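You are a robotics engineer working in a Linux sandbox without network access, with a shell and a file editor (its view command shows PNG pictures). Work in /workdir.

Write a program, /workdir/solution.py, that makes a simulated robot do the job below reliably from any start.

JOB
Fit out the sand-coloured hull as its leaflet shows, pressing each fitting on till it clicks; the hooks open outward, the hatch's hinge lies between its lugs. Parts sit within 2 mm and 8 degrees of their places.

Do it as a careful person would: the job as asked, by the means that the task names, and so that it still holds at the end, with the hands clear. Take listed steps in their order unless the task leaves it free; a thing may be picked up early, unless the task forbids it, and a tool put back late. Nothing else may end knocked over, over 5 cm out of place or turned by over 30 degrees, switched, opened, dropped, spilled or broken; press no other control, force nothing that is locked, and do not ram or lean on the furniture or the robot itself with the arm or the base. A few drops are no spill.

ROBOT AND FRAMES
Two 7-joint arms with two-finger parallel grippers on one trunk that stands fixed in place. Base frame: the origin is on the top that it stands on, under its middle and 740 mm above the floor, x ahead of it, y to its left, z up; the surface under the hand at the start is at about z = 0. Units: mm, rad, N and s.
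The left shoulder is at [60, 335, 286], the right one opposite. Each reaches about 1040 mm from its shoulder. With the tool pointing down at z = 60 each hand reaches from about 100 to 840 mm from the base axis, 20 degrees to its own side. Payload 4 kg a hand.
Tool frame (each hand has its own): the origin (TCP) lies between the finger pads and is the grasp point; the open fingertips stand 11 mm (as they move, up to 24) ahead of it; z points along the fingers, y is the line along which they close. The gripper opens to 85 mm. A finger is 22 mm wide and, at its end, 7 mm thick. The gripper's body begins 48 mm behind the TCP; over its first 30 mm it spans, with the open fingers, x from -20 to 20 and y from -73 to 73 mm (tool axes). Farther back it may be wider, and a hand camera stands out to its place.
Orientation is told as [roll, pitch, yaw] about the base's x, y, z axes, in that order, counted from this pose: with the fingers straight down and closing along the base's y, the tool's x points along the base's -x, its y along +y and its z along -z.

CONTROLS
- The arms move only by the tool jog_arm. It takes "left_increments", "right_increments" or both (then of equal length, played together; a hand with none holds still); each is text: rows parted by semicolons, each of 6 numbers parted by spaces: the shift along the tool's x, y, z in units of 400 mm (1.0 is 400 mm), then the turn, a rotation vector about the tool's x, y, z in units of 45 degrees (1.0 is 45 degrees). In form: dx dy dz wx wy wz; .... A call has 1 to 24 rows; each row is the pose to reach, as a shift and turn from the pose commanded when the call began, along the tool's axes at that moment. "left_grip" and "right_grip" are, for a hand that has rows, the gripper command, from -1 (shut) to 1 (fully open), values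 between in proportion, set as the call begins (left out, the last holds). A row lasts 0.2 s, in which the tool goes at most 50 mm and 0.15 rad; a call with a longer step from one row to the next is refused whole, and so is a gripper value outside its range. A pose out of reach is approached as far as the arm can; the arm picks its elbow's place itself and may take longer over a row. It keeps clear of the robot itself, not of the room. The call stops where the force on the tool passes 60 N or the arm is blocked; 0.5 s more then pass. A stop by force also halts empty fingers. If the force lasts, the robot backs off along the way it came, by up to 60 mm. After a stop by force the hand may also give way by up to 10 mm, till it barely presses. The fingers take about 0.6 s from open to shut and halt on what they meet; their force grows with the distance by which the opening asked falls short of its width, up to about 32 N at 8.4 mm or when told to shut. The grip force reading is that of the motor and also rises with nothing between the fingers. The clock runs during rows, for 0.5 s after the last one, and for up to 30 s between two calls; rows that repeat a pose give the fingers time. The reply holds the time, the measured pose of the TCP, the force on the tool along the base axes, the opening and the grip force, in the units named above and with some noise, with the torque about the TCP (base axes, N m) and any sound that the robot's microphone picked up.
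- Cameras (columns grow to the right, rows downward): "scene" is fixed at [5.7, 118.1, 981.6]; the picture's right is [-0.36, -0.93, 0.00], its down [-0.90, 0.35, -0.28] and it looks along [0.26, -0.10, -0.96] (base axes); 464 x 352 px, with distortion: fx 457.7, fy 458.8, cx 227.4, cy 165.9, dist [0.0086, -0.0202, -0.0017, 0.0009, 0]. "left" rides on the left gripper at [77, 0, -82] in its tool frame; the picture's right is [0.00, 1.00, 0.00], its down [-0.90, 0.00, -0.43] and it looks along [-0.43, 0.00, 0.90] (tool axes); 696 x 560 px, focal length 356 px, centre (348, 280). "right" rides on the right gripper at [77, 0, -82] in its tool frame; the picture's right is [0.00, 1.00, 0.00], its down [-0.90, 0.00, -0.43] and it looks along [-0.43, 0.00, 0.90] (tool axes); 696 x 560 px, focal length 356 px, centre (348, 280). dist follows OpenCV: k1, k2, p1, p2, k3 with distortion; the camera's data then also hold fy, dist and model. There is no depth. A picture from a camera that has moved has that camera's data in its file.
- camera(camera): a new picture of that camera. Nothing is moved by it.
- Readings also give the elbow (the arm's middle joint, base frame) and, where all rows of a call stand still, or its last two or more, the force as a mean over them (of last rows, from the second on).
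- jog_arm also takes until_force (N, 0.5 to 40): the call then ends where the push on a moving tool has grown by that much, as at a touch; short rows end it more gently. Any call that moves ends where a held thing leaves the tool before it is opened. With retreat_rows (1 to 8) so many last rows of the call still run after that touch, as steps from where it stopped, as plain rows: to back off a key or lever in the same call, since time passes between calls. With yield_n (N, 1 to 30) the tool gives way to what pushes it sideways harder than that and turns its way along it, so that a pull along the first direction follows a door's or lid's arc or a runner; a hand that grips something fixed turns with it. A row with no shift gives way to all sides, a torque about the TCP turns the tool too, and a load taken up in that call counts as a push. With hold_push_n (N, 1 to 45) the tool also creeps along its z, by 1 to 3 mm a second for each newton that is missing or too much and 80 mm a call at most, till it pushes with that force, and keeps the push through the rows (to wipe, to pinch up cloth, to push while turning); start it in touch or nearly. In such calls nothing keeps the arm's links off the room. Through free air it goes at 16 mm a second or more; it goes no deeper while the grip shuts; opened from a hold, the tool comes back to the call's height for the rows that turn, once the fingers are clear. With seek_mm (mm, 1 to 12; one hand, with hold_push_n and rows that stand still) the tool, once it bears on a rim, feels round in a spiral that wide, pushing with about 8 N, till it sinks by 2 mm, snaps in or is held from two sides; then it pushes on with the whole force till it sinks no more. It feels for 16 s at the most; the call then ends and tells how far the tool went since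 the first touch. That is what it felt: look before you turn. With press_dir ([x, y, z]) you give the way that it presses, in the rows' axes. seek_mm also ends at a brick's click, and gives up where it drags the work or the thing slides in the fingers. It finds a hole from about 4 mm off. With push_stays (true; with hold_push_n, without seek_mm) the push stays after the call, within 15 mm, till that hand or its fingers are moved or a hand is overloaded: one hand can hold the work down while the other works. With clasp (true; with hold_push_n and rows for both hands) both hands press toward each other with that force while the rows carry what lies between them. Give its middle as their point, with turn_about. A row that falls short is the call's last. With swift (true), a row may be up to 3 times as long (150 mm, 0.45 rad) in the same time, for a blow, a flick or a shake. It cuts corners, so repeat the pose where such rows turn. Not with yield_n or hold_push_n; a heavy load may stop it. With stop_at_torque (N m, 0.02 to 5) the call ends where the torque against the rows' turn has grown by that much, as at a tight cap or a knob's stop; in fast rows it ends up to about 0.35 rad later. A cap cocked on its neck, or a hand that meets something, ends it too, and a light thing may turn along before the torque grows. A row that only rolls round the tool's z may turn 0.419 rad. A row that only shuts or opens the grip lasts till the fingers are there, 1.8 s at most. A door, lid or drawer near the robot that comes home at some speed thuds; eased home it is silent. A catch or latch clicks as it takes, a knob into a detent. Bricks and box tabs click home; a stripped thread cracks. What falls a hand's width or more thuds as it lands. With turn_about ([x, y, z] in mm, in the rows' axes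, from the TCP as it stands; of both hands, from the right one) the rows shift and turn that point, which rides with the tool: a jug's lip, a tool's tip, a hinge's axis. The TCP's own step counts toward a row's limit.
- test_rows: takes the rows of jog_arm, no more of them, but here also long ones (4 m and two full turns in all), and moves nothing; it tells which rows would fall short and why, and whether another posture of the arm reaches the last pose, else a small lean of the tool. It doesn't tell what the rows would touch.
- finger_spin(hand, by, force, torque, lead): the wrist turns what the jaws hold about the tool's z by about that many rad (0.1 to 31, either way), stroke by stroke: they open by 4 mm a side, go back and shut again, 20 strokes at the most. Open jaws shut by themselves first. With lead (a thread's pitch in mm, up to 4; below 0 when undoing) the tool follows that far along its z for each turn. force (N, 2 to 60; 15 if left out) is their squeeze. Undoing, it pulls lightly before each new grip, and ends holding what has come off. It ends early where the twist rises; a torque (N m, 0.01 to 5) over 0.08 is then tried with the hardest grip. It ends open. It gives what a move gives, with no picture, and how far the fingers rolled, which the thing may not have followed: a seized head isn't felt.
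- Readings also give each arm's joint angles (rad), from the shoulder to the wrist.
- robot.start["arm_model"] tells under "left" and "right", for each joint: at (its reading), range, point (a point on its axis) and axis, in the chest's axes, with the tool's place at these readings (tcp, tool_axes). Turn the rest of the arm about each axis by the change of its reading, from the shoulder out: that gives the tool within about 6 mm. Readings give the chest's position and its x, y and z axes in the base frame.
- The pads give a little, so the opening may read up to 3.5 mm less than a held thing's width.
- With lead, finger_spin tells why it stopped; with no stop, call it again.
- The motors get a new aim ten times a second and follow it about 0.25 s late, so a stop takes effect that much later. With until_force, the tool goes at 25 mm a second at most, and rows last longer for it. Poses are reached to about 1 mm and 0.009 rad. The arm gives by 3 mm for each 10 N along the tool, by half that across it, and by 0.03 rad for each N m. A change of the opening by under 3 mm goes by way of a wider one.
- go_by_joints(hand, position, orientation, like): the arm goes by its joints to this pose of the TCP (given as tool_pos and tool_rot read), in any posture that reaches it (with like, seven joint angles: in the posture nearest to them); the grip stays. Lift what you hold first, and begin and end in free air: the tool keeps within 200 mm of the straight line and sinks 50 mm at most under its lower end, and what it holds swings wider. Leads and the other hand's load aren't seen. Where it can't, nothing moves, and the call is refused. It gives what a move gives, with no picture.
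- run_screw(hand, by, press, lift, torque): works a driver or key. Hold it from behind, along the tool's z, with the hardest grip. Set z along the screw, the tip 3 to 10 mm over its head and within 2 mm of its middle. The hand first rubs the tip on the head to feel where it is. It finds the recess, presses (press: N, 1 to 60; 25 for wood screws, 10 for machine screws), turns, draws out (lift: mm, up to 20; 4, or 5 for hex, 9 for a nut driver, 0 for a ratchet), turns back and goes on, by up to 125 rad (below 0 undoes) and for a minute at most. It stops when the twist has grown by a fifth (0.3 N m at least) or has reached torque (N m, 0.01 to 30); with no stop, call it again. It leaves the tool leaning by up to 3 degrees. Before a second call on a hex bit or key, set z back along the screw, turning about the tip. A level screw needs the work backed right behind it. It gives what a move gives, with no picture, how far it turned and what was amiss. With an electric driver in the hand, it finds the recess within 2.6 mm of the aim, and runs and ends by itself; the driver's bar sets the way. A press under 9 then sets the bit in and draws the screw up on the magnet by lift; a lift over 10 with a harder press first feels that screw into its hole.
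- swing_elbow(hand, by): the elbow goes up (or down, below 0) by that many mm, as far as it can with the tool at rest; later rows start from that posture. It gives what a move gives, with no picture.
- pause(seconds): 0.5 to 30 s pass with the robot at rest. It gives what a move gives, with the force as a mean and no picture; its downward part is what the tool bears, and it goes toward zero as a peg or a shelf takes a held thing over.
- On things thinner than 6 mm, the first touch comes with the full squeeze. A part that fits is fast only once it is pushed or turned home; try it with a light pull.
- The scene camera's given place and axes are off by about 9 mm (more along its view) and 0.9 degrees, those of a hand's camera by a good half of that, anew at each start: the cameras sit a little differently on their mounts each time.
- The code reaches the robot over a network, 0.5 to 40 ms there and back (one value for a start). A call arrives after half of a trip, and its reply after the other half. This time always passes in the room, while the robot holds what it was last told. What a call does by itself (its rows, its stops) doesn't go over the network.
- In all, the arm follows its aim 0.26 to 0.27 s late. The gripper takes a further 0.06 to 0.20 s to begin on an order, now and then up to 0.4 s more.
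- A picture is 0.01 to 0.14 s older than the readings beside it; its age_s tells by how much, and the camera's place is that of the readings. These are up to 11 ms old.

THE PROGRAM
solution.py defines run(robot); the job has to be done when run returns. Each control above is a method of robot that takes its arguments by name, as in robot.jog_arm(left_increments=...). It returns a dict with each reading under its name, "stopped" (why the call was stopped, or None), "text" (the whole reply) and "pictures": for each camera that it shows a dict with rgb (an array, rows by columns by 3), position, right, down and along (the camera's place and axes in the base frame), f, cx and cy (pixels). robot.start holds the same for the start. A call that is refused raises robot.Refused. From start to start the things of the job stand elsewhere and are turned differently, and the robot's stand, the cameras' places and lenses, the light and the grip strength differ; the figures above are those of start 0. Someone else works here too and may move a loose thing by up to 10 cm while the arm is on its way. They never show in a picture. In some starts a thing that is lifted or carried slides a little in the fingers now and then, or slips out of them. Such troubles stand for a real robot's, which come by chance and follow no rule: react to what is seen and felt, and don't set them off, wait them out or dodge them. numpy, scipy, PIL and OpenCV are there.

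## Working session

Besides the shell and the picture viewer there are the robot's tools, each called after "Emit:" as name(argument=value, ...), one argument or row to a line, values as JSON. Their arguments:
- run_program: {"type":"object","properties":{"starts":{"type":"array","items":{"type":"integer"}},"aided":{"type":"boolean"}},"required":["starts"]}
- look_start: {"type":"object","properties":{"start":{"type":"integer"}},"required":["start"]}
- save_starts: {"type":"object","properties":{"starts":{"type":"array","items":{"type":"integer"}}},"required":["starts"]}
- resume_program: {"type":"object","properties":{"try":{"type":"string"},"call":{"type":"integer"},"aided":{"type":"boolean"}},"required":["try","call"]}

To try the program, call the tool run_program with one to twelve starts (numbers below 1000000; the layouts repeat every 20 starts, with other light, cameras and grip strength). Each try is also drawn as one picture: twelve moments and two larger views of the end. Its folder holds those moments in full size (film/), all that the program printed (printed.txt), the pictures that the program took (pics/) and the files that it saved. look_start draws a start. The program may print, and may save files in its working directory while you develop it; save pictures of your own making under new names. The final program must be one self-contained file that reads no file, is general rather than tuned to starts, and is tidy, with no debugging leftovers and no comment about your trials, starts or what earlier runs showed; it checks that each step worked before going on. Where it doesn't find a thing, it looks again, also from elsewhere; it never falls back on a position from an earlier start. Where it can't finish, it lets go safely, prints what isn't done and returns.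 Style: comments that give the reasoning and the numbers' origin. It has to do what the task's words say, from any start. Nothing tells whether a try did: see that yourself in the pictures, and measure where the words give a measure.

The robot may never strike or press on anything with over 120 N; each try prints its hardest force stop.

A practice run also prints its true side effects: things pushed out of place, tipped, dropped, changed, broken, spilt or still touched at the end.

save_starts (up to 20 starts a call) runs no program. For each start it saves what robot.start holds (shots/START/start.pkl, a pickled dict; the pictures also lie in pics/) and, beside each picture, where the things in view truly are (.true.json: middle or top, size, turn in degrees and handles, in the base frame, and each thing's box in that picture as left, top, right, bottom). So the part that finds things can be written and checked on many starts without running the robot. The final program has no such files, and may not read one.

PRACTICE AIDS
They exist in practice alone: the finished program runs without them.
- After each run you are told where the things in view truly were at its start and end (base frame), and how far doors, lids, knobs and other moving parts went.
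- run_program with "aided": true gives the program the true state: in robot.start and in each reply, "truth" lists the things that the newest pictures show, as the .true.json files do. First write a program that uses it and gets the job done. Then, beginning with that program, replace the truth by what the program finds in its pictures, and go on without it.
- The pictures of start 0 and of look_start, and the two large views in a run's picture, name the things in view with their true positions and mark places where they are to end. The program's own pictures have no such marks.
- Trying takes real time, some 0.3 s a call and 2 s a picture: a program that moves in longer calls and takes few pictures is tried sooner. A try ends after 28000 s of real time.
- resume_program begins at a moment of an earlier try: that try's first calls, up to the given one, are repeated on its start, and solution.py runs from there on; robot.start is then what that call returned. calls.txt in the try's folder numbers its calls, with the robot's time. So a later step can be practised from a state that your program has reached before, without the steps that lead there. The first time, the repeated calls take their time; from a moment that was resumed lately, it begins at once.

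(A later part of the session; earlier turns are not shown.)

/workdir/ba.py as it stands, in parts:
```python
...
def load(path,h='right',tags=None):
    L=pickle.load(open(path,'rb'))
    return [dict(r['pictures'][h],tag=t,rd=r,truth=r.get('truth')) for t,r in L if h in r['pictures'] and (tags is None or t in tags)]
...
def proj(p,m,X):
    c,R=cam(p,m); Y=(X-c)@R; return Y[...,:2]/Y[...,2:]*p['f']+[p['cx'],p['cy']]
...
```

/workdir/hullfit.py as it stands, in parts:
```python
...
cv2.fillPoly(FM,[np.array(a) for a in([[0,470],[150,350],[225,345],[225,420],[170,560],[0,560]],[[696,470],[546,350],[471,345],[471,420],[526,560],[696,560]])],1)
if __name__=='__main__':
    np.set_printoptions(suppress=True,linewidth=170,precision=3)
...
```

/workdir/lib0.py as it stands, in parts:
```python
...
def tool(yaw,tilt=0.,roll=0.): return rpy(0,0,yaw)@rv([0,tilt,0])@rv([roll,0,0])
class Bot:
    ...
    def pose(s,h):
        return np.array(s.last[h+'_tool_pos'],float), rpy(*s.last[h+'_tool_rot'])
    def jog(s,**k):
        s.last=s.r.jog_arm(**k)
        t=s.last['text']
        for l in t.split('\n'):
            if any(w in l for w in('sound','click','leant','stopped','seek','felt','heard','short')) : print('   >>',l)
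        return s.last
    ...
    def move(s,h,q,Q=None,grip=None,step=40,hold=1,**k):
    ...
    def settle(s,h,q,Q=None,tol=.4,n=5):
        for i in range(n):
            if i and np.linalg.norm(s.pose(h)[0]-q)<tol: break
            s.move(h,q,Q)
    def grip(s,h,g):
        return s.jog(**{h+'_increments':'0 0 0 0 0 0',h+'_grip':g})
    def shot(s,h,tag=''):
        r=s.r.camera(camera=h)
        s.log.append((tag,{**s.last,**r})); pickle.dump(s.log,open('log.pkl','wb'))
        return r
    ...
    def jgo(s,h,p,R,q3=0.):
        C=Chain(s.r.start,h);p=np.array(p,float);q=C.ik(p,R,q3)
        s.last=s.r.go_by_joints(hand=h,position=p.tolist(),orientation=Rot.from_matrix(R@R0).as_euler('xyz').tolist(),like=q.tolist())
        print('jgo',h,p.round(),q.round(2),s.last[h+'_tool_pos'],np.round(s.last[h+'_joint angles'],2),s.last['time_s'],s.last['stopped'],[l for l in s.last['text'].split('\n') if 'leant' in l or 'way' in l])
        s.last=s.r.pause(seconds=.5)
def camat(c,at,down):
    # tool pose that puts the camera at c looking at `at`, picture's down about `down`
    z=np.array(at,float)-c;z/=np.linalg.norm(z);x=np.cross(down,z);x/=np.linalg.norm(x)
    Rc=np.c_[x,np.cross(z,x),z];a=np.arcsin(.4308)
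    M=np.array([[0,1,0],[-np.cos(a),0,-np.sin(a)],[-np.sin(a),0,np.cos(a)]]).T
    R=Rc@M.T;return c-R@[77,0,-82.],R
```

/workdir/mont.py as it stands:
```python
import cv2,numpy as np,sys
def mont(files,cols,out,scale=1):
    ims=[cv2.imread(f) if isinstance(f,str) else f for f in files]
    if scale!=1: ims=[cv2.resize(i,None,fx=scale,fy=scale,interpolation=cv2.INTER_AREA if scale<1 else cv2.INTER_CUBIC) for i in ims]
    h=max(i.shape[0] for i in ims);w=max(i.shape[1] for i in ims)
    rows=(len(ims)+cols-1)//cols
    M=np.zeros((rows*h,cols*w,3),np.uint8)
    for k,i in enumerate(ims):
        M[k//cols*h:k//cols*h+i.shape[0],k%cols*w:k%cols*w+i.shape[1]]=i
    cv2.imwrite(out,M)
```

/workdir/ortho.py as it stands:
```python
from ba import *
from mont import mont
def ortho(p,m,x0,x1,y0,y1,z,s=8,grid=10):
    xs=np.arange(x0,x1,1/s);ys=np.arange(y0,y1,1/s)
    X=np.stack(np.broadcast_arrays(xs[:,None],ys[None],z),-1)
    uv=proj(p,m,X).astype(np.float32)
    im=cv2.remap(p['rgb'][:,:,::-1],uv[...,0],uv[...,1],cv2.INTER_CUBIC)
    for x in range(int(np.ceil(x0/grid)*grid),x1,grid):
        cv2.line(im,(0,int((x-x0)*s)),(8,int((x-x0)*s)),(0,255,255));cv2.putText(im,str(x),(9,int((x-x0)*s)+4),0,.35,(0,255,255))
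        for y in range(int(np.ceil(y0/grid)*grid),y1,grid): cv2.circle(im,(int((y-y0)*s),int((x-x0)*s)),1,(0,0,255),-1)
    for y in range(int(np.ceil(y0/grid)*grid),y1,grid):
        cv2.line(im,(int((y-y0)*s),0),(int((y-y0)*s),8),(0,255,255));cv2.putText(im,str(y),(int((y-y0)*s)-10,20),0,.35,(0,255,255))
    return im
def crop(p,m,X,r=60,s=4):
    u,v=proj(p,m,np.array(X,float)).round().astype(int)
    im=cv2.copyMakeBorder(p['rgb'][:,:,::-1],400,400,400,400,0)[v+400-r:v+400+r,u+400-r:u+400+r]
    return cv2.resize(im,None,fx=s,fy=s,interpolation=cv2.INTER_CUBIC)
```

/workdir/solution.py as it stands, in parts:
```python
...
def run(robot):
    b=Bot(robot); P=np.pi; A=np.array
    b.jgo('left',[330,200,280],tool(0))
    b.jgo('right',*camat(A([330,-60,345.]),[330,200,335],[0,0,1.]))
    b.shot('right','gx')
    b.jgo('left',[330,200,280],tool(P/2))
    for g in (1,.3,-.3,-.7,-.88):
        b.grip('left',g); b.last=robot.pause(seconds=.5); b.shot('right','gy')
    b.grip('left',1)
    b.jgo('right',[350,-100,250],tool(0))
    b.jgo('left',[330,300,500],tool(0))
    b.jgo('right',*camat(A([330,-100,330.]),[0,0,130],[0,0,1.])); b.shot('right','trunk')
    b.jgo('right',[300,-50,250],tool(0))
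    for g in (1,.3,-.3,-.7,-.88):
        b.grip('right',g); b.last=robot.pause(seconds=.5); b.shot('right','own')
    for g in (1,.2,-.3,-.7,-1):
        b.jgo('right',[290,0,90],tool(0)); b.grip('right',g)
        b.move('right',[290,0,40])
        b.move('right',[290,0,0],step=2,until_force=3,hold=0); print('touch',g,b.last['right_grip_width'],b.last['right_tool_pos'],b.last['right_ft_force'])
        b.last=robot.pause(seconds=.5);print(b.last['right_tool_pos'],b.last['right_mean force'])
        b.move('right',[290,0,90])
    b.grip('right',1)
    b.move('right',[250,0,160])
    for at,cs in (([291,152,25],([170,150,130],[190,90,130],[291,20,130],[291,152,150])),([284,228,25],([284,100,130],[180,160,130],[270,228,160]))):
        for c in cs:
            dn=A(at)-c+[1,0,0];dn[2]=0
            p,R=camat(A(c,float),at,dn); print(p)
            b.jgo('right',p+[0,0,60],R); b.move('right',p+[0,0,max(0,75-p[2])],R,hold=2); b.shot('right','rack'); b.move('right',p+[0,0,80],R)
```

Emit:
run_program(
  starts=[0],
  aided=true,
)

```text
start 0: the program ran to its end; ended at 221 s after 119 calls; force stops 0; side effects: none; picture: runs/006_start0/film.png
truly, at the start (base frame, mm): large mud flap middle [277.0, 317.0, 27.0], turned -85.0 degrees; large mud flap middle [280.0, 281.0, 27.0], turned -85.0 degrees; large mud flap middle [283.0, 246.0, 27.0], turned -85.0 degrees; large mud flap middle [286.0, 210.0, 27.0], turned -85.0 degrees; large tow hook middle [290.0, 170.0, 26.0], turned -85.0 degrees; large tow hook middle [293.0, 134.0, 26.0], turned -85.0 degrees; large spare wheel middle [163.0, -157.0, 7.0], turned 144.0 degrees; large armour plate middle [206.0, 228.0, 5.0], turned -176.0 degrees; large hatch cover middle [274.0, -117.0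, 6.0], turned 142.0 degrees; large stowage box middle [179.0, 56.0, 11.0], turned -175.0 degrees; large sand-coloured hull middle [415.0, 65.0, 36.0], turned -90.0 degrees; fittings rack middle [285.0, 228.0, 8.0], turned -85.0 degrees; leaflet middle [606.0, 59.0, 133.0], turned -91.0 degrees; road wheel middle [409.0, -268.0, 10.0], turned -90.0 degrees; road wheel middle [337.0, -268.0, 10.0], turned -90.0 degrees; toothed drive wheel middle [481.0, -268.0, 10.0], turned -90.0 degrees
truly, at the end (base frame, mm): large mud flap middle [277.0, 317.0, 27.0], turned -85.0 degrees; large mud flap middle [280.0, 281.0, 27.0], turned -85.0 degrees; large mud flap middle [283.0, 246.0, 27.0], turned -85.0 degrees; large mud flap middle [286.0, 210.0, 27.0], turned -85.0 degrees; large tow hook middle [290.0, 170.0, 26.0], turned -85.0 degrees; large tow hook middle [293.0, 134.0, 26.0], turned -85.0 degrees; large spare wheel middle [163.0, -157.0, 7.0], turned 144.0 degrees; large armour plate middle [206.0, 228.0, 5.0], turned -176.0 degrees; large hatch cover middle [274.0, -117.0, 6.0], turned 142.0 degrees; large stowage box middle [179.0, 56.0, 11.0], turned -175.0 degrees; fittings rack middle [285.0, 228.0, 8.0], turned -85.0 degrees; large sand-coloured hull middle [415.0, 65.0, 36.0], turned -90.0 degrees; leaflet middle [606.0, 59.0, 133.0], turned -91.0 degrees
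0.    1.96 -0.    0.65  2.18] [290.4, 0.2, 90.0] [ 0.96  0.52  0.01  1.96 -0.01  0.65  2.19] 106.7 None []
   >> stopped in row 11 (right hand): the force on the tool changed by as much as was asked; the commanded pose now lies on the row's line, as far along as the tool got
touch -0.3 29.6 [289.9, -0.1, 23.6] [-0.8, -0.4, 0.9]
[289.9, -0.1, 23.6] [-0.21, -0.09, 0.38]
jgo right [290.   0.  90.] [ 0.96  0.53  0.    1.96 -0.    0.65  2.18] [290.3, -0.1, 89.8] [ 0.96  0.52  0.    1.96 -0.    0.65  2.18] 115.7 None []
   >> stopped in row 11 (right hand): the force on the tool changed by as much as was asked; the commanded pose now lies on the row's line, as far along as the tool got
touch -0.7 12.7 [290.8, 0.3, 24.1] [0.2, -0.6, 1.3]
[290.7, 0.3, 24.1] [0.3, 0.19, 0.21]
jgo right [290.   0.  90.] [ 0.96  0.53  0.    1.96 -0.    0.65  2.18] [290.2, 0.1, 89.7] [ 0.95  0.53 -0.01  1.96  0.01  0.65  2.17] 124.5 None []
   >> stopped in row 11 (right hand): the force on the tool changed by as much as was asked; the commanded pose now lies on the row's line, as far along as the tool got
touch -1 0.0 [291.2, 0.2, 24.1] [-0.8, -0.4, -0.6]
[291.1, 0.2, 24.2] [0.24, 0.06, 0.16]
[273.3243024  151.70077809  85.5680758 ]
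jgo right [273. 152. 146.] [1.38 0.62 0.   1.63 0.54 0.87 1.43] [272.8, 151.9, 145.8] [1.39 0.62 0.01 1.64 0.52 0.87 1.43] 138.0 None []
[277.78911095 143.62541601  84.49849721]
jgo right [278. 144. 144.] [1.29 0.51 0.   1.85 0.53 0.54 1.96] [277.8, 143.6, 144.2] [ 1.25  0.51 -0.06  1.85  0.58  0.56  1.93] 143.9 None []
[291.41571169 125.13875222  90.01662888]
jgo right [291. 125. 150.] [ 0.94  0.46  0.    1.96 -0.66  0.44 -1.95] [291.7, 125.3, 150.0] [ 0.96  0.46  0.03  1.96 -0.69  0.45 -1.93] 159.7 None []
[325.16285194 152.          42.82771092]
jgo right [325. 152. 103.] [ 0.88  0.96  0.    1.08 -0.34  1.4   2.37] [325.3, 152.2, 102.7] [ 0.87  0.97 -0.02  1.08 -0.33  1.4   2.36] 176.8 None []
[284.42079299 204.52544017  88.43973904]
jgo right [284. 205. 148.] [ 1.06  0.57  0.    1.73 -0.46  0.5  -2.27] [284.8, 205.0, 148.5] [ 1.08  0.57  0.03  1.73 -0.49  0.5  -2.25] 194.2 None []
[267.09551208 216.67041779  86.92059049]
jgo right [267. 217. 147.] [1.36 0.62 0.   1.64 0.51 0.63 1.98] [267.1, 216.7, 146.7] [ 1.33  0.62 -0.05  1.64  0.55  0.64  1.94] 210.7 None []
[315.03549669 228.          56.92330992]
jgo right [315. 228. 117.] [ 1.    1.04  0.    0.83 -0.29  1.47  2.2 ] [314.7, 227.5, 116.7] [ 1.01  1.03  0.03  0.83 -0.31  1.47  2.21] 217.7 None []
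```

```bash
cd /workdir; d=$(ls -d runs/* | tail -1); grep -v "^jgo right \[290" $d/printed.txt | cut -c1-220 | head -28
```

```text
jgo left [330. 200. 280.] [ 0.44  0.02  0.    1.93 -0.    1.19  2.7 ] [329.7, 200.0, 279.7] [ 0.17  0.03 -0.29  1.93  0.01  1.19  2.69] 1.8 None []
jgo right [330.  48. 375.] [ 0.37  0.09  0.    2.12 -1.35  1.01 -1.09] [329.8, 47.9, 375.4] [ 0.42  0.08  0.05  2.12 -1.34  1.02 -1.09] 13.6 None []
jgo left [330. 200. 280.] [ 0.44  0.02  0.    1.93 -0.    1.19  1.13] [330.1, 200.1, 280.1] [ 0.2   0.03 -0.26  1.92  0.01  1.19  1.12] 19.9 None []
jgo right [ 350. -100.  250.] [ 0.67  0.21  0.    1.81 -0.    1.12  2.47] [350.2, -100.1, 249.7] [ 0.61  0.21 -0.06  1.82  0.01  1.12  2.46] 43.9 None []
jgo left [330. 300. 500.] [ 0.1  -0.06  0.    1.3  -0.    1.91  3.04] [330.2, 300.0, 499.5] [ 0.06 -0.06 -0.04  1.3  -0.    1.9   3.04] 51.2 None []
jgo right [225. -68. 306.] [ 0.56  0.26  0.    1.74 -0.44  1.56 -0.76] [224.9, -68.2, 305.4] [ 0.59  0.26  0.03  1.75 -0.44  1.56 -0.74] 62.2 None []
jgo right [300. -50. 250.] [ 0.86  0.21  0.    1.82 -0.    1.12  2.28] [299.6, -50.0, 250.0] [ 0.8   0.21 -0.07  1.82  0.02  1.12  2.26] 72.8 None []
   >> stopped in row 18 (right hand): the force on the tool changed by as much as was asked; the commanded pose now lies on the row's line, as far along as the tool got
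touch 1 84.8 [290.5, 0.4, 11.0] [0.2, 0.5, 1.0]
[290.6, 0.3, 11.0] [-0.49, 0.32, 0.74]
   >> stopped in row 12 (right hand): the force on the tool changed by as much as was asked; the commanded pose now lies on the row's line, as far along as the tool got
touch 0.2 50.8 [289.3, 0.0, 20.7] [-0.7, -0.1, 0.7]
[289.4, 0.1, 20.8] [-0.13, -0.27, 0.55]
   >> stopped in row 11 (right hand): the force on the tool changed by as much as was asked; the commanded pose now lies on the row's line, as far along as the tool got
touch -0.3 29.6 [289.9, -0.1, 23.6] [-0.8, -0.4, 0.9]
[289.9, -0.1, 23.6] [-0.21, -0.09, 0.38]
   >> stopped in row 11 (right hand): the force on the tool changed by as much as was asked; the commanded pose now lies on the row's line, as far along as the tool got
touch -0.7 12.7 [290.8, 0.3, 24.1] [0.2, -0.6, 1.3]
[290.7, 0.3, 24.1] [0.3, 0.19, 0.21]
   >> stopped in row 11 (right hand): the force on the tool changed by as much as was asked; the commanded pose now lies on the row's line, as far along as the tool got
touch -1 0.0 [291.2, 0.2, 24.1] [-0.8, -0.4, -0.6]
[291.1, 0.2, 24.2] [0.24, 0.06, 0.16]
[273.3243024  151.70077809  85.5680758 ]
jgo right [273. 152. 146.] [1.38 0.62 0.   1.63 0.54 0.87 1.43] [272.8, 151.9, 145.8] [1.39 0.62 0.01 1.64 0.52 0.87 1.43] 138.0 None []
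[277.78911095 143.62541601  84.49849721]
jgo right [278. 144. 144.] [1.29 0.51 0.   1.85 0.53 0.54 1.96] [277.8, 143.6, 144.2] [ 1.25  0.51 -0.06  1.85  0.58  0.56  1.93] 143.9 None []
[291.41571169 125.13875222  90.01662888]
jgo right [291. 125. 150.] [ 0.94  0.46  0.    1.96 -0.66  0.44 -1.95] [291.7, 125.3, 150.0] [ 0.96  0.46  0.03  1.96 -0.69  0.45 -1.93] 159.7 None []
```

```bash
cd /workdir; cat > t1.py <<'E'
from ortho import *
m=np.array([-1.014,-1.012,7.176,.00196,.00304,.00067])
def plane(p,m,o,a,b,ra,rb,s=4,grid=10):
    A=np.arange(*ra,1/s);B=np.arange(*rb,1/s)
    X=np.array(o,float)+A[None,:,None]*np.array(a,float)+B[:,None,None]*np.array(b,float)
    uv=proj(p,m,X).astype(np.float32)
    im=cv2.remap(p['rgb'][:,:,::-1],uv[...,0],uv[...,1],cv2.INTER_CUBIC)
    im=(255*(im/255.)**.65).astype(np.uint8)
    for x in range(int(np.ceil(ra[0]/grid)*grid),ra[1],grid):
        if s*grid>=30 or x%(2*grid)==0: cv2.putText(im,str(x),(int((x-ra[0])*s)-8,12),0,.35,(0,0,255))
        for y in range(int(np.ceil(rb[0]/grid)*grid),rb[1],grid): cv2.circle(im,(int((x-ra[0])*s),int((y-rb[0])*s)),1,(0,255,255),-1)
    for y in range(int(np.ceil(rb[0]/grid)*grid),rb[1],grid): cv2.putText(im,str(y),(0,int((y-rb[0])*s)+4),0,.35,(0,0,255))
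    return im
if __name__=='__main__':
    V=load('runs/006_start0/log.pkl')
    ims=[plane(V[0],m,V[0]['rd']['left_tool_pos'],[-1,0,0],[0,0,-1],(-70,130),(-170,30),3)]
    for k in(1,2,3,5): ims.append(plane(V[k],m,V[k]['rd']['left_tool_pos'],[-1,0,0],[0,0,-1],(-100,100),(-170,30),3))
    ims.append(V[6]['rgb'][::-1,::-1,::-1][:,40:640])
    mont(ims,3,'v/a.png')
    R=[p for p in V if p['tag']=='rack']
    mont([crop(R[k],m,[291,152,25],90,3) for k in range(4)]+[crop(R[k],m,[284,228,25],90,3) for k in (4,5)],3,'v/b.png')
E
python3 t1.py
```

```text
(no output)
```

View /workdir/v/a.png

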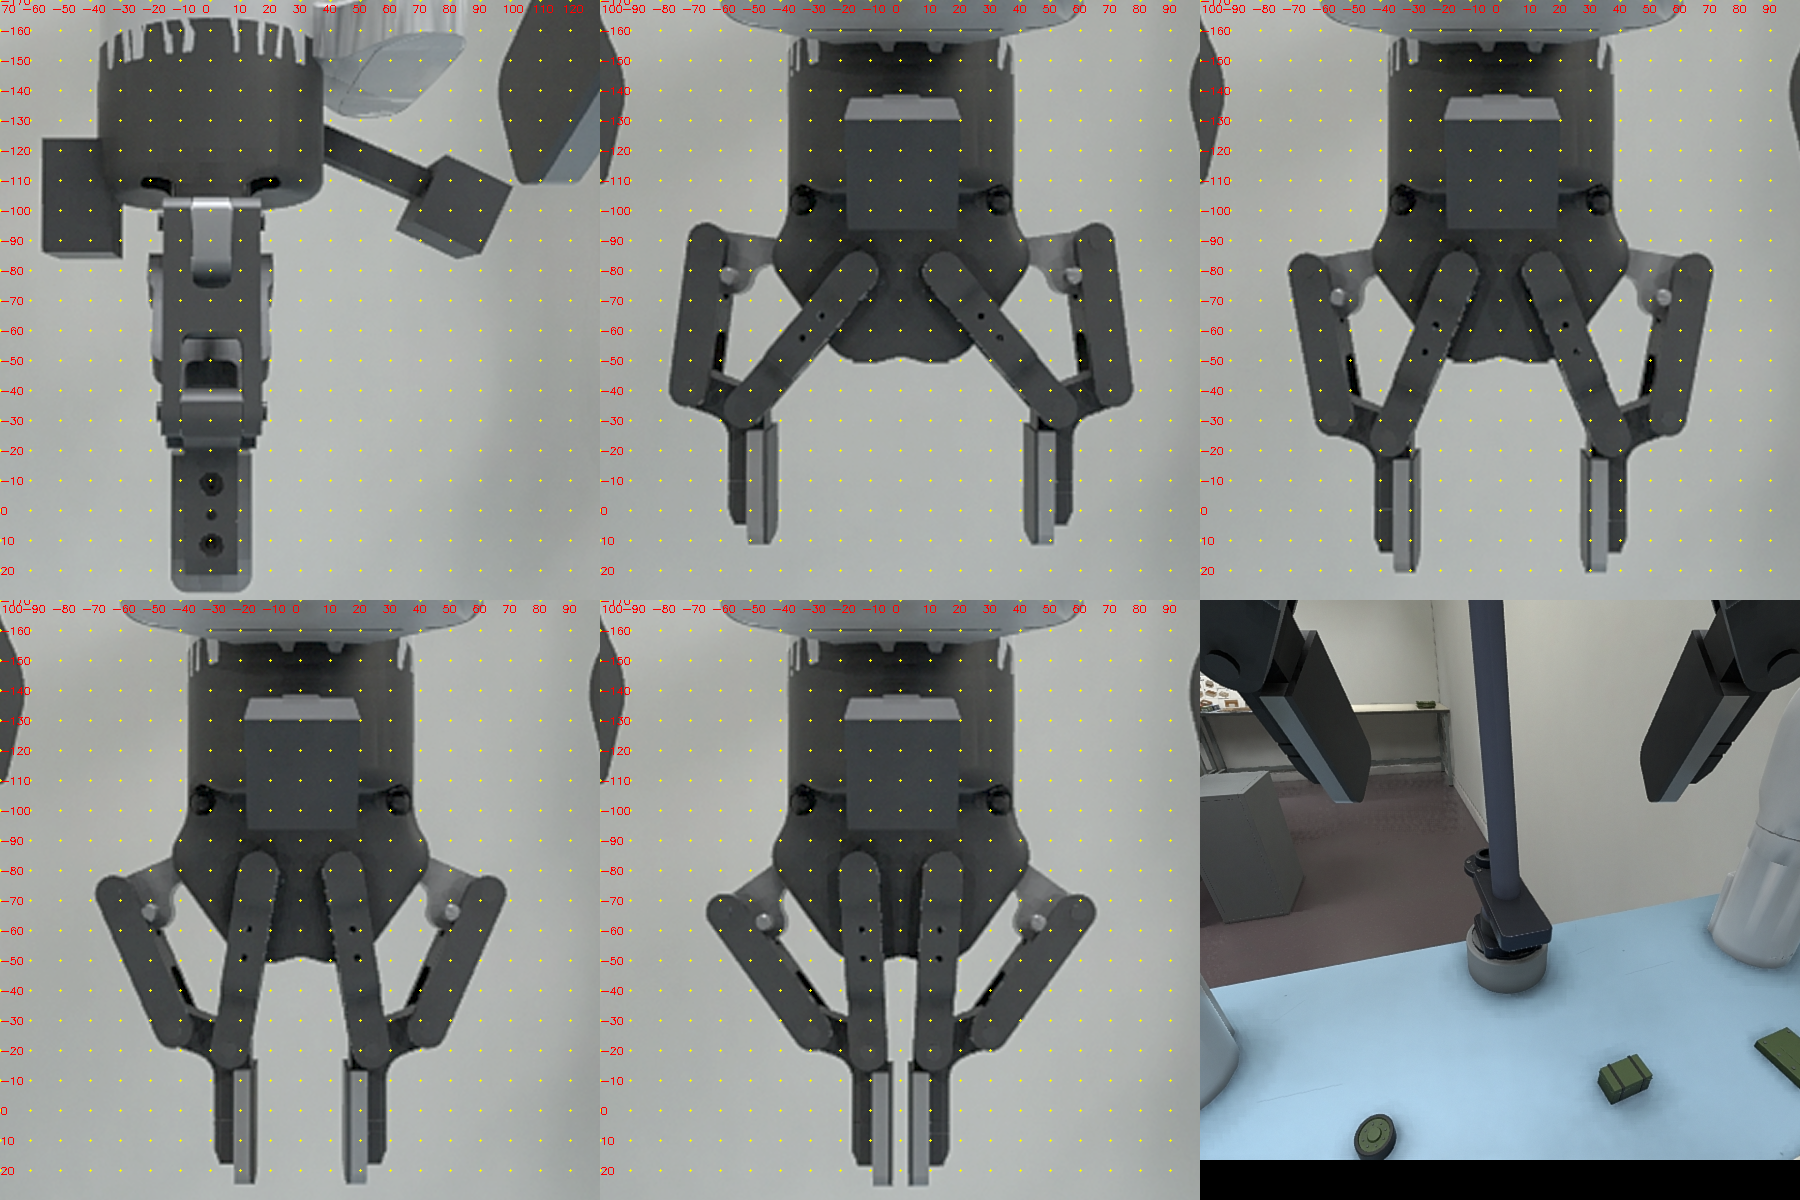

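View /workdir/v/b.png

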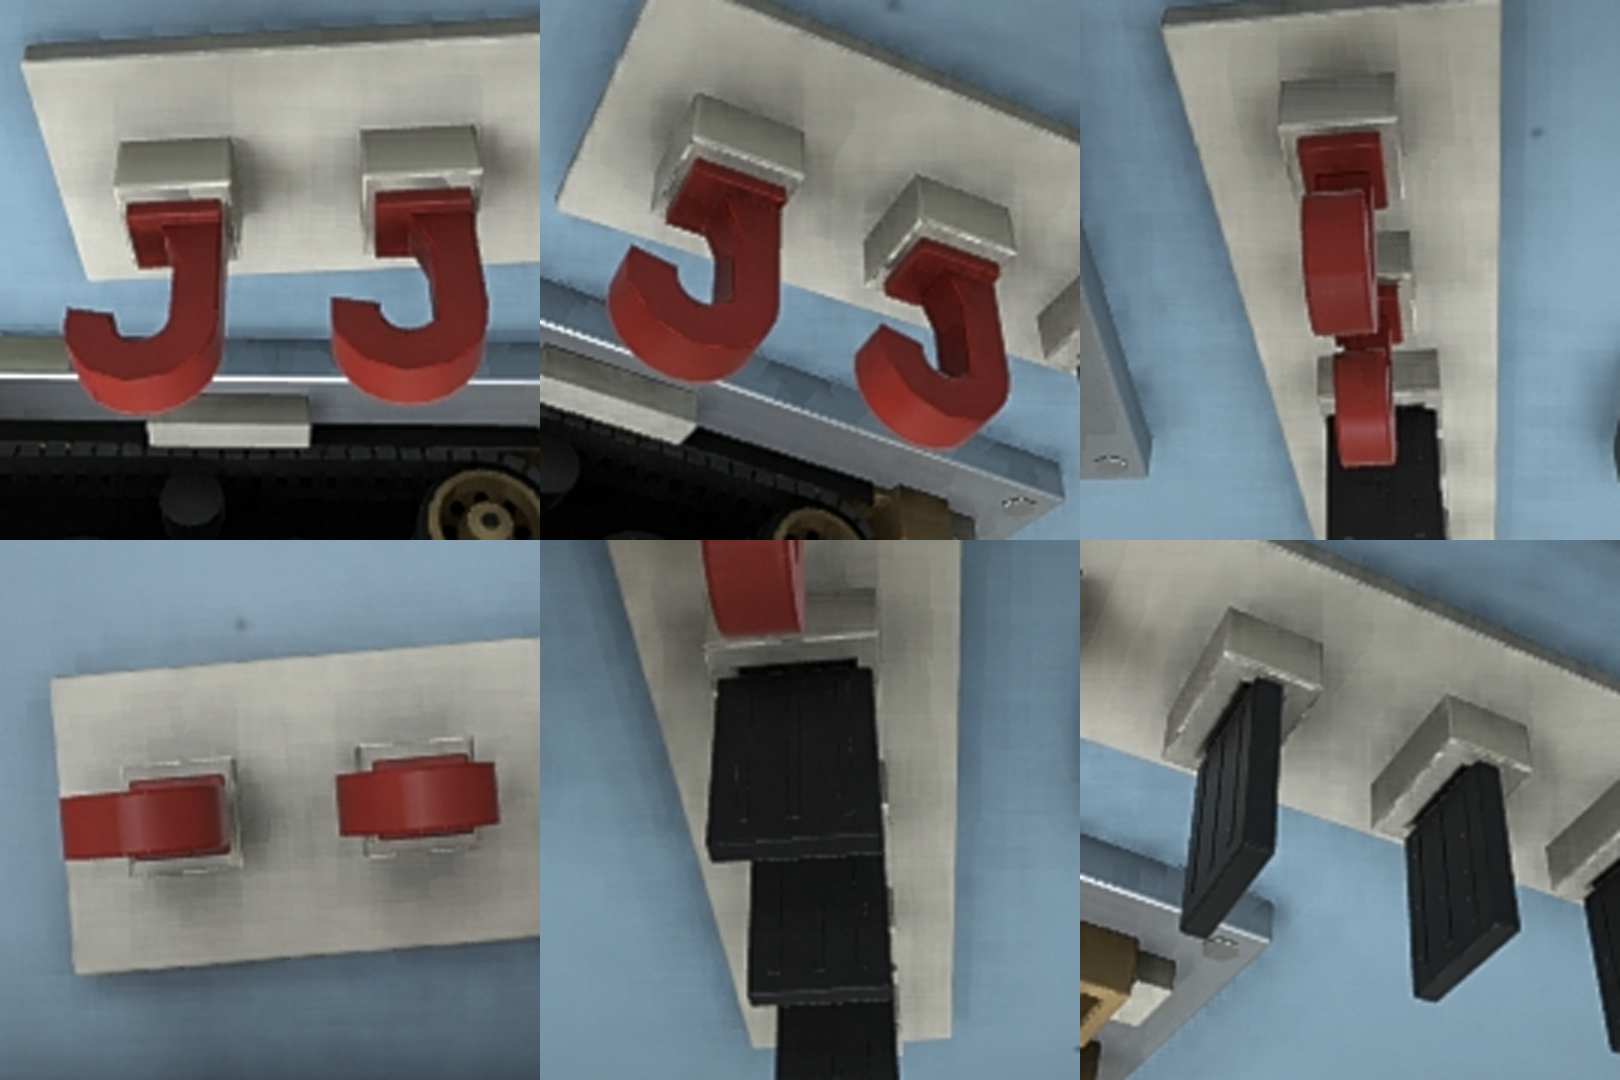

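```bash
cd /workdir; sed -i "s/print('jgo',h,/0 and print('jgo',h,/" lib0.py; sed -i "s/if any(w in l for w in('sound','click','leant','stopped','seek','felt','heard','short')) : print('   >>',l)/if not l.startswith(('left','right_','time','chest','right j','hardest','stops so','truth','stopped in row')) or 'leant' in l: print('   >>',l[:200])/" lib0.py; cat lib0.py kin.py > solution.py; cat >> solution.py <<'E'
def tip(w): return np.interp(w,[0,13,30,51,68,85],[24.1,24.1,23.6,20.8,16.8,11])
def run(robot):
    b=Bot(robot); P=np.pi; A=np.array; h='right'
    def rep(t): print(t,b.last['right_tool_pos'],b.last['right_ft_force'],b.last['right_grip_width'],b.last['right_grasp_force'])
    b.jgo('left',[330,300,500],tool(0))
    u=lambda a:A([np.cos(np.radians(a)),np.sin(np.radians(a))])
    # name, xy, tool yaw at pick, width, tip z at pick, foot z, target xy, tool yaw there, seat z of foot
    J=[('plate',A([206,228]),4,44,1.5,0,[414.7,40.5],-90,53),
       ('hatch',A([274,-117])+5*u(142),-38,36,1.5,0,[414.7,122.5],-270,53),
       ('wheel',A([163,-157]),0,30,2,0,[414.7,-59.6],-90,52),
       ('box',A([179,56]),-85,22,8,0,[414.7,222.6],0,31),
       ('hook',A([293,134])-0*u(-85),-85,8,27,7,[430.7,-95-4.5],-90,24.5),
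       ('flap',A([286,210]),5,5,27,8,[466.7,-96.6],0,16.4)]
    for n,xy,y0,w,tz,fz,txy,y1,sz in J:
        z=tz+tip(w);R=tool(np.radians(y0))
        if n=='box': y1=0;R=tool(np.radians(-85))
        b.jgo(h,[*xy,130],R); b.grip(h,(w+14)/42.5-1)
        b.move(h,[*xy,z+35],R);b.settle(h,A([*xy,z+35]),R);b.shot(h,n+'_pre')
        b.move(h,[*xy,z+6],R,step=15);b.settle(h,A([*xy,z+1]),R);rep(n+' at')
        b.grip(h,-1);rep(' gripped');dz=b.pose(h)[0][2]-fz
        b.move(h,[*xy,130],R,step=15);rep(' lifted');b.shot(h,n+'_hand')
        if n in('hook','flap','hatch'):
            b.jgo(h,[330,-40,230],tool(0)); 
            b.jgo('left',*camat(A([330,130,220.]),[330,-40,195],[0,0,1.]));b.shot('left',n+'_side')
            b.jgo(h,[330,-40,230],tool(-P/2));b.shot('left',n+'_side')
            b.jgo('left',[330,300,500],tool(0))
        R=tool(np.radians(y1))
        b.jgo(h,[*txy,sz+dz+50],R);b.move(h,[*txy,sz+dz+12],R);b.settle(h,A([*txy,sz+dz+12]),R);rep(' above (seat at %.1f)'%(sz+dz));b.shot(h,n+'_above')
        for F in (4,6,8,8,8):
            p=b.pose(h)[0]
            b.move(h,[*txy,max(p[2]-16,sz+dz-12)],R,step=1,until_force=F,hold=0);rep(' push')
            if 'click' in b.last['text']: break
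        b.last=robot.pause(seconds=.5);rep(' rest')
        b.grip(h,(w+10)/42.5-1);rep(' open')
        b.move(h,[*txy,sz+dz+60],R,step=15);r=b.shot(h,n+'_done')
        print([(t['name'],t['centre'],t['yaw'],t['tilt']) for t in r['truth'] if n in t['name'] and 'road' not in t['name']])
E
```

```text
(no output)
```

Emit:
run_program(
  starts=[0],
  aided=true,
)

```text
start 0: the program crashed; ended at 266 s after 177 calls; force stops 0; side effects: big hook is still touched; picture: runs/007_start0/film.png
truly, at the start (base frame, mm): large mud flap middle [277.0, 317.0, 27.0], turned -85.0 degrees; large mud flap middle [280.0, 281.0, 27.0], turned -85.0 degrees; large mud flap middle [283.0, 246.0, 27.0], turned -85.0 degrees; large mud flap middle [286.0, 210.0, 27.0], turned -85.0 degrees; large tow hook middle [290.0, 170.0, 26.0], turned -85.0 degrees; large tow hook middle [293.0, 134.0, 26.0], turned -85.0 degrees; large spare wheel middle [163.0, -157.0, 7.0], turned 144.0 degrees; large armour plate middle [206.0, 228.0, 5.0], turned -176.0 degrees; large hatch cover middle [274.0, -117.0, 6.0], turned 142.0 degrees; large stowage box middle [179.0, 56.0, 11.0], turned -175.0 degrees; large sand-coloured hull middle [415.0, 65.0, 36.0], turned -90.0 degrees; fittings rack middle [285.0, 228.0, 8.0], turned -85.0 degrees; leaflet middle [606.0, 59.0, 133.0], turned -91.0 degrees; road wheel middle [409.0, -268.0, 10.0], turned -90.0 degrees; road wheel middle [337.0, -268.0, 10.0], turned -90.0 degrees; toothed drive wheel middle [481.0, -268.0, 10.0], turned -90.0 degrees
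truly, at the end (base frame, mm): large mud flap middle [277.0, 317.0, 27.0], turned -85.0 degrees; large mud flap middle [280.0, 281.0, 27.0], turned -85.0 degrees; large mud flap middle [283.0, 246.0, 27.0], turned -85.0 degrees; large mud flap middle [286.0, 210.0, 27.0], turned -85.0 degrees; large tow hook middle [290.0, 170.0, 26.0], turned -85.0 degrees; large tow hook middle [330.0, -40.0, 204.0], turned 0.0 degrees; large spare wheel middle [163.0, -157.0, 7.0], turned 144.0 degrees; large armour plate middle [415.0, 41.0, 64.0], turned 90.0 degrees; large hatch cover middle [415.0, 126.0, 59.0], turned -90.0 degrees; large stowage box middle [415.0, 222.0, 41.0], turned -90.0 degrees; large sand-coloured hull middle [415.0, 65.0, 36.0], turned -90.0 degrees; road wheel middle [337.0, -268.0, 10.0], turned -90.0 degrees; leaflet middle [606.0, 59.0, 133.0], turned -91.0 degrees; road wheel middle [265.0, -268.0, 10.0], turned -90.0 degrees; road wheel middle [409.0, -268.0, 10.0], turned -90.0 degrees; toothed drive wheel middle [481.0, -268.0, 10.0], turned -90.0 degrees
0.3] 0.0 25.4
 lifted [162.8, -155.9, 129.9] [0.0, 0.5, 0.3] 0.0 25.7
 above (seat at 113.9) [416.0, -61.1, 126.3] [1.1, -0.6, -0.6] 0.0 25.4
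 push [414.8, -59.6, 111.1] [-0.2, 0.5, -0.4] 0.0 25.0
 push [414.0, -59.0, 101.8] [-0.4, 0.1, -0.3] 0.0 25.5
 push [414.7, -60.4, 101.5] [0.2, 0.1, -0.7] 0.0 25.5
 push [415.1, -59.5, 101.7] [0.5, -0.3, 0.2] 0.0 25.0
 push [414.7, -60.3, 102.4] [-0.5, 0.3, -0.5] 0.0 25.3
 rest [414.8, -60.2, 102.5] [-0.2, -0.7, 0.2] 0.0 24.8
 open [413.9, -60.0, 102.4] [1.0, -0.3, 0.2] 40.2 0.0
[('large spare wheel', [163.0, -157.0, 7.0], 144.0, 0), ('toothed drive wheel', [481.0, -268.0, 10.0], -90.0, 0)]
box at [178.8, 56.3, 33.3] [0.3, 0.8, -0.4] 36.0 0.1
 gripped [178.8, 56.4, 33.2] [0.0, -0.7, -0.3] 22.1 31.7
 lifted [178.9, 54.5, 128.9] [0.3, 0.7, -0.4] 22.1 32.0
 above (seat at 64.2) [414.8, 222.0, 77.4] [0.0, 0.4, 0.0] 22.1 32.0
 push [415.0, 223.3, 69.6] [-0.1, -0.9, -0.2] 22.1 31.4
 push [414.1, 223.2, 69.6] [0.6, -1.0, 0.7] 22.1 31.8
 push [414.3, 222.2, 68.0] [-0.1, 0.4, -0.2] 22.1 32.3
 push [414.9, 222.4, 64.0] [0.4, -0.8, 1.3] 22.1 31.7
   >> heard: snap
 push [414.6, 222.8, 63.0] [0.1, -0.7, 0.5] 22.1 31.5
 rest [414.6, 222.8, 63.0] [0.2, 0.1, 0.3] 22.1 32.0
   >> heard: pop
 open [413.8, 223.7, 63.7] [-1.5, 1.7, 1.6] 32.3 0.1
[('large stowage box', [415.0, 222.0, 41.0], -90.0, 0)]
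hook at [292.9, 134.8, 51.8] [-0.1, -0.3, 0.4] 22.0 0.0
 gripped [292.9, 134.8, 52.9] [-0.4, 0.5, 0.1] 8.3 31.8
 lifted [293.3, 132.7, 129.8] [0.0, 0.3, -0.1] 8.3 32.2
Traceback (most recent call last):
  File "solution.py", line 125, in run
    b.jgo('left',*camat(A([330,130,220.]),[330,-40,195],[0,0,1.]));b.shot('left',n+'_side')
    ~~~~~^^^^^^^^^^^^^^^^^^^^^^^^^^^^^^^^^^^^^^^^^^^^^^^^^^^^^^^^^
  File "solution.py", line 64, in jgo
    s.last=s.r.go_by_joints(hand=h,position=p.tolist(),orientation=Rot.from_matrix(R@R0).as_euler('xyz').tolist(),like=q.tolist())
           ~~~~~~~~~~~~~~~~^^^^^^^^^^^^^^^^^^^^^^^^^^^^^^^^^^^^^^^^^^^^^^^^^^^^^^^^^^^^^^^^^^^^^^^^^^^^^^^^^^^^^^^^^^^^^^^^^^^^^^^
Refused: it found no way there; nothing moved
```

```bash
cd /workdir; d=$(ls -d runs/* | tail -1); cat $d/printed.txt | cut -c1-220 | head -60
```

```text
plate at [206.0, 227.4, 24.8] [0.9, -0.8, 0.6] 58.5 0.0
 gripped [206.0, 227.5, 24.9] [0.5, 0.3, 0.7] 43.9 32.2
 lifted [204.9, 229.9, 131.1] [-0.5, 0.6, -0.2] 43.9 31.8
 above (seat at 77.9) [414.8, 40.2, 90.1] [0.0, 0.4, -0.3] 43.9 31.5
 push [415.7, 42.6, 83.3] [-0.7, -0.8, 1.1] 43.9 31.2
 push [415.3, 42.8, 83.3] [-0.6, 0.1, 0.4] 43.9 31.9
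 push [415.1, 42.4, 83.4] [-0.6, -0.3, 1.0] 43.9 32.0
 push [416.1, 41.9, 83.3] [-0.6, -0.2, 0.0] 43.9 31.5
 push [415.1, 42.7, 83.3] [0.1, 0.4, 0.0] 43.9 31.7
 rest [415.1, 42.7, 83.3] [0.4, -0.2, -0.1] 43.9 32.2
 open [414.7, 42.6, 83.4] [0.0, -0.6, 0.5] 54.3 0.1
[('large armour plate', [415.0, 42.0, 64.0], 90.0, 0)]
hatch at [269.9, -114.5, 25.2] [0.3, -0.5, -0.2] 50.4 0.1
 gripped [270.2, -114.3, 25.4] [0.1, -0.1, 0.7] 35.9 31.6
 lifted [271.4, -112.5, 129.5] [-0.1, 0.6, -0.1] 35.9 31.6
 above (seat at 78.4) [415.6, 122.6, 90.1] [-0.5, 0.5, 0.1] 35.9 31.3
 push [414.0, 122.7, 83.3] [1.1, -0.7, 0.8] 35.9 31.2
 push [414.3, 122.6, 82.9] [-0.3, -0.2, 0.5] 35.9 32.1
 push [415.6, 121.9, 79.7] [-0.8, -0.7, 1.3] 35.9 31.6
 push [415.5, 121.9, 79.8] [0.4, -0.6, 1.5] 35.9 32.6
 push [415.4, 122.0, 79.8] [0.9, -1.8, 0.9] 35.9 32.3
 rest [414.8, 122.2, 80.1] [2.0, -1.3, 3.8] 35.9 31.5
 open [413.7, 122.1, 79.4] [0.4, 0.5, 0.4] 45.8 0.0
[('large hatch cover', [414.0, 127.0, 59.0], -90.0, 0)]
   >> right hand out of reach, approached as far as the arm can: row 1 (row 1: joint 4 at its end (1 is at the shoulder); short by 7.0 mm and 0.0 rad)
   >> right hand out of reach, approached as far as the arm can: row 1 (row 1: joint 4 at its end (1 is at the shoulder); short by 20.0 mm and 0.0 rad)
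   >> right hand out of reach, approached as far as the arm can: row 1 (row 1: joint 4 at its end (1 is at the shoulder); short by 20.0 mm and 0.0 rad)
   >> right hand out of reach, approached as far as the arm can: row 1 (row 1: joint 4 at its end (1 is at the shoulder); short by 30.0 mm and 0.0 rad)
   >> right hand out of reach, approached as far as the arm can: row 1 (row 1: joint 4 at its end (1 is at the shoulder); short by 26.0 mm and 0.017 rad)
   >> right hand out of reach, approached as far as the arm can: row 1 (row 1: joint 4 at its end (1 is at the shoulder); short by 22.0 mm and 0.017 rad)
   >> right hand out of reach, approached as far as the arm can: row 1 (row 1: joint 4 at its end (1 is at the shoulder); short by 8.0 mm and 0.0 rad)
   >> right hand out of reach, approached as far as the arm can: row 1 (row 1: joint 4 at its end (1 is at the shoulder); short by 22.0 mm and 0.017 rad)
   >> right hand out of reach, approached as far as the arm can: row 1 (row 1: joint 4 at its end (1 is at the shoulder); short by 21.0 mm and 0.017 rad)
   >> right hand out of reach, approached as far as the arm can: row 1 (row 1: joint 4 at its end (1 is at the shoulder); short by 18.0 mm and 0.017 rad)
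   >> right hand out of reach, approached as far as the arm can: row 1 (row 1: joint 4 at its end (1 is at the shoulder); short by 19.0 mm and 0.017 rad)
   >> right hand out of reach, approached as far as the arm can: row 1 (row 1: joint 4 at its end (1 is at the shoulder); short by 38.0 mm and 0.035 rad)
wheel at [167.3, -149.7, 61.9] [0.2, 0.1, 0.1] 43.9 0.0
 gripped [167.4, -149.7, 61.9] [-0.5, -0.4, 0.3] 0.0 25.4
 lifted [162.8, -155.9, 129.9] [0.0, 0.5, 0.3] 0.0 25.7
 above (seat at 113.9) [416.0, -61.1, 126.3] [1.1, -0.6, -0.6] 0.0 25.4
 push [414.8, -59.6, 111.1] [-0.2, 0.5, -0.4] 0.0 25.0
 push [414.0, -59.0, 101.8] [-0.4, 0.1, -0.3] 0.0 25.5
 push [414.7, -60.4, 101.5] [0.2, 0.1, -0.7] 0.0 25.5
 push [415.1, -59.5, 101.7] [0.5, -0.3, 0.2] 0.0 25.0
 push [414.7, -60.3, 102.4] [-0.5, 0.3, -0.5] 0.0 25.3
 rest [414.8, -60.2, 102.5] [-0.2, -0.7, 0.2] 0.0 24.8
 open [413.9, -60.0, 102.4] [1.0, -0.3, 0.2] 40.2 0.0
[('large spare wheel', [163.0, -157.0, 7.0], 144.0, 0), ('toothed drive wheel', [481.0, -268.0, 10.0], -90.0, 0)]
box at [178.8, 56.3, 33.3] [0.3, 0.8, -0.4] 36.0 0.1
 gripped [178.8, 56.4, 33.2] [0.0, -0.7, -0.3] 22.1 31.7
 lifted [178.9, 54.5, 128.9] [0.3, 0.7, -0.4] 22.1 32.0
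 above (seat at 64.2) [414.8, 222.0, 77.4] [0.0, 0.4, 0.0] 22.1 32.0
 push [415.0, 223.3, 69.6] [-0.1, -0.9, -0.2] 22.1 31.4
 push [414.1, 223.2, 69.6] [0.6, -1.0, 0.7] 22.1 31.8
 push [414.3, 222.2, 68.0] [-0.1, 0.4, -0.2] 22.1 32.3
 push [414.9, 222.4, 64.0] [0.4, -0.8, 1.3] 22.1 31.7
   >> heard: snap
 push [414.6, 222.8, 63.0] [0.1, -0.7, 0.5] 22.1 31.5
 rest [414.6, 222.8, 63.0] [0.2, 0.1, 0.3] 22.1 32.0
   >> heard: pop
```

```bash
cd /workdir; cat lib0.py kin.py > solution.py; cat >> solution.py <<'E'
def run(robot):
    b=Bot(robot); P=np.pi; A=np.array; h='right'
    np.set_printoptions(suppress=True,precision=1,linewidth=200)
    b.jgo('left',[330,300,500],tool(0))
    R=tool(-P/2);q=A([415,40,200.])
    def jj(q):
        b.last=robot.go_by_joints(hand=h,position=list(q),orientation=[0,0,-P/2],like=b.last['right_joint angles'])
    def series(name,f,n=8):
        b.jgo(h,q,R);o=[b.pose(h)[0]-q];t=b.last['time_s']
        for i in range(n): f(i);o.append(b.pose(h)[0]-q)
        print(name,'%.1f s'%((b.last['time_s']-t)/n));print(A(o).T)
    series('zero rows',lambda i:b.jog(right_increments='0 0 0 0 0 0'),4)
    series('z5 1row',lambda i:b.jog(right_increments='0 0 0.0125 0 0 0'),12)
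    series('z5 10rows',lambda i:b.jog(right_increments=';'.join('0 0 %f 0 0 0'%(.00125*k) for k in range(1,11))),12)
    series('z0.1',lambda i:b.jog(right_increments='0 0 0.00025 0 0 0'),12)
    series('z1',lambda i:b.jog(right_increments='0 0 0.0025 0 0 0'),12)
    series('z+-20',lambda i:b.jog(right_increments='0 0 %f 0 0 0'%(.05*(-1)**i)),12)
    series('joints z5',lambda i:jj(q-[0,0,5*(i+1)]),12)
    series('joints x.5',lambda i:jj(q+[.5*(i+1),0,0]),8)
    series('push',lambda i:b.jog(right_increments='0 0 0 0 0 0',hold_push_n=4),6)
    print(b.last['text'][-500:])
E
```

```text
(no output)
```

Emit:
run_program(
  starts=[0],
)

```text
start 0: the program ran to its end; ended at 116 s after 110 calls; force stops 0; side effects: none; picture: runs/008_start0/film.png
truly, at the start (base frame, mm): large mud flap middle [277.0, 317.0, 27.0], turned -85.0 degrees; large mud flap middle [280.0, 281.0, 27.0], turned -85.0 degrees; large mud flap middle [283.0, 246.0, 27.0], turned -85.0 degrees; large mud flap middle [286.0, 210.0, 27.0], turned -85.0 degrees; large tow hook middle [290.0, 170.0, 26.0], turned -85.0 degrees; large tow hook middle [293.0, 134.0, 26.0], turned -85.0 degrees; large spare wheel middle [163.0, -157.0, 7.0], turned 144.0 degrees; large armour plate middle [206.0, 228.0, 5.0], turned -176.0 degrees; large hatch cover middle [274.0, -117.0, 6.0], turned 142.0 degrees; large stowage box middle [179.0, 56.0, 11.0], turned -175.0 degrees; large sand-coloured hull middle [415.0, 65.0, 36.0], turned -90.0 degrees; fittings rack middle [285.0, 228.0, 8.0], turned -85.0 degrees; leaflet middle [606.0, 59.0, 133.0], turned -91.0 degrees; road wheel middle [409.0, -268.0, 10.0], turned -90.0 degrees; road wheel middle [337.0, -268.0, 10.0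], turned -90.0 degrees; toothed drive wheel middle [481.0, -268.0, 10.0], turned -90.0 degrees
truly, at the end (base frame, mm): large mud flap middle [277.0, 317.0, 27.0], turned -85.0 degrees; large mud flap middle [280.0, 281.0, 27.0], turned -85.0 degrees; large mud flap middle [283.0, 246.0, 27.0], turned -85.0 degrees; large mud flap middle [286.0, 210.0, 27.0], turned -85.0 degrees; large tow hook middle [290.0, 170.0, 26.0], turned -85.0 degrees; large tow hook middle [293.0, 134.0, 26.0], turned -85.0 degrees; large spare wheel middle [163.0, -157.0, 7.0], turned 144.0 degrees; large armour plate middle [206.0, 228.0, 5.0], turned -176.0 degrees; large hatch cover middle [274.0, -117.0, 6.0], turned 142.0 degrees; large stowage box middle [179.0, 56.0, 11.0], turned -175.0 degrees; large sand-coloured hull middle [415.0, 65.0, 36.0], turned -90.0 degrees; leaflet middle [606.0, 59.0, 133.0], turned -91.0 degrees; fittings rack middle [285.0, 228.0, 8.0], turned -85.0 degrees; road wheel middle [409.0, -268.0, 10.0], turned -90.0 degrees; toothed drive wheel middle [481.0, -268.0, 10.0], turned -90.0 degrees; road wheel middle [337.0, -268.0, 10.0], turned -90.0 degrees
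zero rows 0.8 s
[[-0.2 -0.2 -0.2 -0.1 -0.1]
 [ 0.3  0.3  0.3  0.3  0.3]
 [ 0.3  0.3  0.3  0.3  0.3]]
z5 1row 0.8 s
[[ -0.1   1.1   0.7   0.4   0.9   0.7   1.1   0.6  -0.4  -0.3  -0.6   0.   -0.2]
 [  0.3   0.2  -0.8  -0.8  -0.7  -0.8   0.2  -0.7  -0.6  -1.5  -0.9   0.   -0.9]
 [  0.3  -5.9 -10.8 -15.  -21.6 -25.8 -29.9 -34.7 -40.9 -45.4 -49.4 -55.5 -60.7]]
z5 10rows 2.6 s
[[  0.2   0.7  -0.2   0.    0.3  -0.9  -0.3  -0.3   0.1   0.    0.8  -0.4  -0.4]
 [  0.2   0.5  -0.2  -0.4   0.6  -0.2   0.5  -0.2   0.    0.1  -0.6  -1.1  -0.5]
 [  0.   -5.2 -10.1 -14.5 -19.5 -25.3 -30.2 -35.  -40.2 -45.3 -50.  -55.2 -59.8]]
z0.1 0.8 s
[[ 0.   0.  -0.7 -0.6 -0.6 -0.6 -0.6  0.5  0.5  0.2  0.3 -0.1 -0.1]
 [ 0.1  0.1  1.4  1.3  1.3  1.3  1.3  0.8  1.1 -0.3 -0.2  0.1  0.1]
 [-0.2 -0.2 -1.2 -1.2 -1.2 -1.2 -1.2 -2.2 -1.1 -1.4 -1.2 -2.3 -2.3]]
z1 0.8 s
[[ -0.2   0.    0.8   0.9   0.8   0.8   0.8   0.9  -0.4   0.   -0.2  -0.2  -0.5]
 [  0.   -0.2  -0.6  -0.5  -0.9  -0.6  -0.6  -0.4  -0.2  -0.1  -0.3  -0.3  -0.2]
 [  0.2  -1.1  -2.3  -2.9  -4.5  -5.6  -5.5  -7.4  -7.6  -9.3 -11.  -11.  -12. ]]
z+-20 0.8 s
[[ -0.2   1.1   0.3   0.5   0.4   0.7  -0.7   1.7   0.2  -1.2  -0.3   0.2   0. ]
 [ -0.1  -0.1  -1.2   0.2  -0.2   0.3  -0.2   0.7   0.2   1.8   0.9   1.    1.1]
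 [  0.2 -19.2   0.8 -19.6   1.7 -19.6  -1.4 -21.8  -0.7 -21.1  -0.2 -19.7  -0.8]]
joints z5 0.8 s
[[ -0.4  -0.5   0.    0.1   0.2  -0.1   0.2   0.1  -0.1   0.   -0.1   0.4   0.1]
 [  0.    0.2   0.3  -0.1   0.1   0.1   0.3  -0.4  -0.1   0.2   0.2   0.5  -0.4]
 [  0.   -5.6  -9.8 -15.3 -20.1 -25.3 -30.1 -35.  -40.3 -45.3 -50.2 -54.9 -59.9]]
joints x.5 0.8 s
[[ 0.   0.   1.2  1.1  2.   1.9  3.4  3.3  4.2]
 [ 0.4  0.4  0.2  0.3 -0.2 -0.1  0.3  0.3 -0.3]
 [-0.1  0.   0.2  0.1  0.2  0.1  0.1  0.   0.1]]
push 0.8 s
[[  0.3   0.4   0.2   0.    0.3   0.2   0.2]
 [  0.1  -0.1   0.1   0.2   0.    0.    0. ]
 [ -0.2  -1.2  -3.7  -5.   -6.9  -8.4 -10.1]]
]
left_elbow: [35.4, 335.2, 705.0]
right_tool_pos: [415.2, 40.0, 189.9]
right_tool_rot: [-0.005, 0.0, -1.572]
right_ft_force: [0.0, 0.4, -0.6]
right_wrist_torque: [-0.02, 0.02, -0.02]
right_grip_width: 85.4
right_grasp_force: 0.1
right_joint angles: [0.785, 0.585, -0.026, 1.442, 0.012, 1.121, 0.756]
right_elbow: [227.2, -168.3, 639.8]
right joints allow a turn about the tool's z of: [4.538, -3.142]
chest position: [0.1, -0.2, 285.8]
chest axes: [[1.0, 0.0, 0.0], [0.0, 1.0, 0.0], [0.0, 0.0, 1.0]]
```

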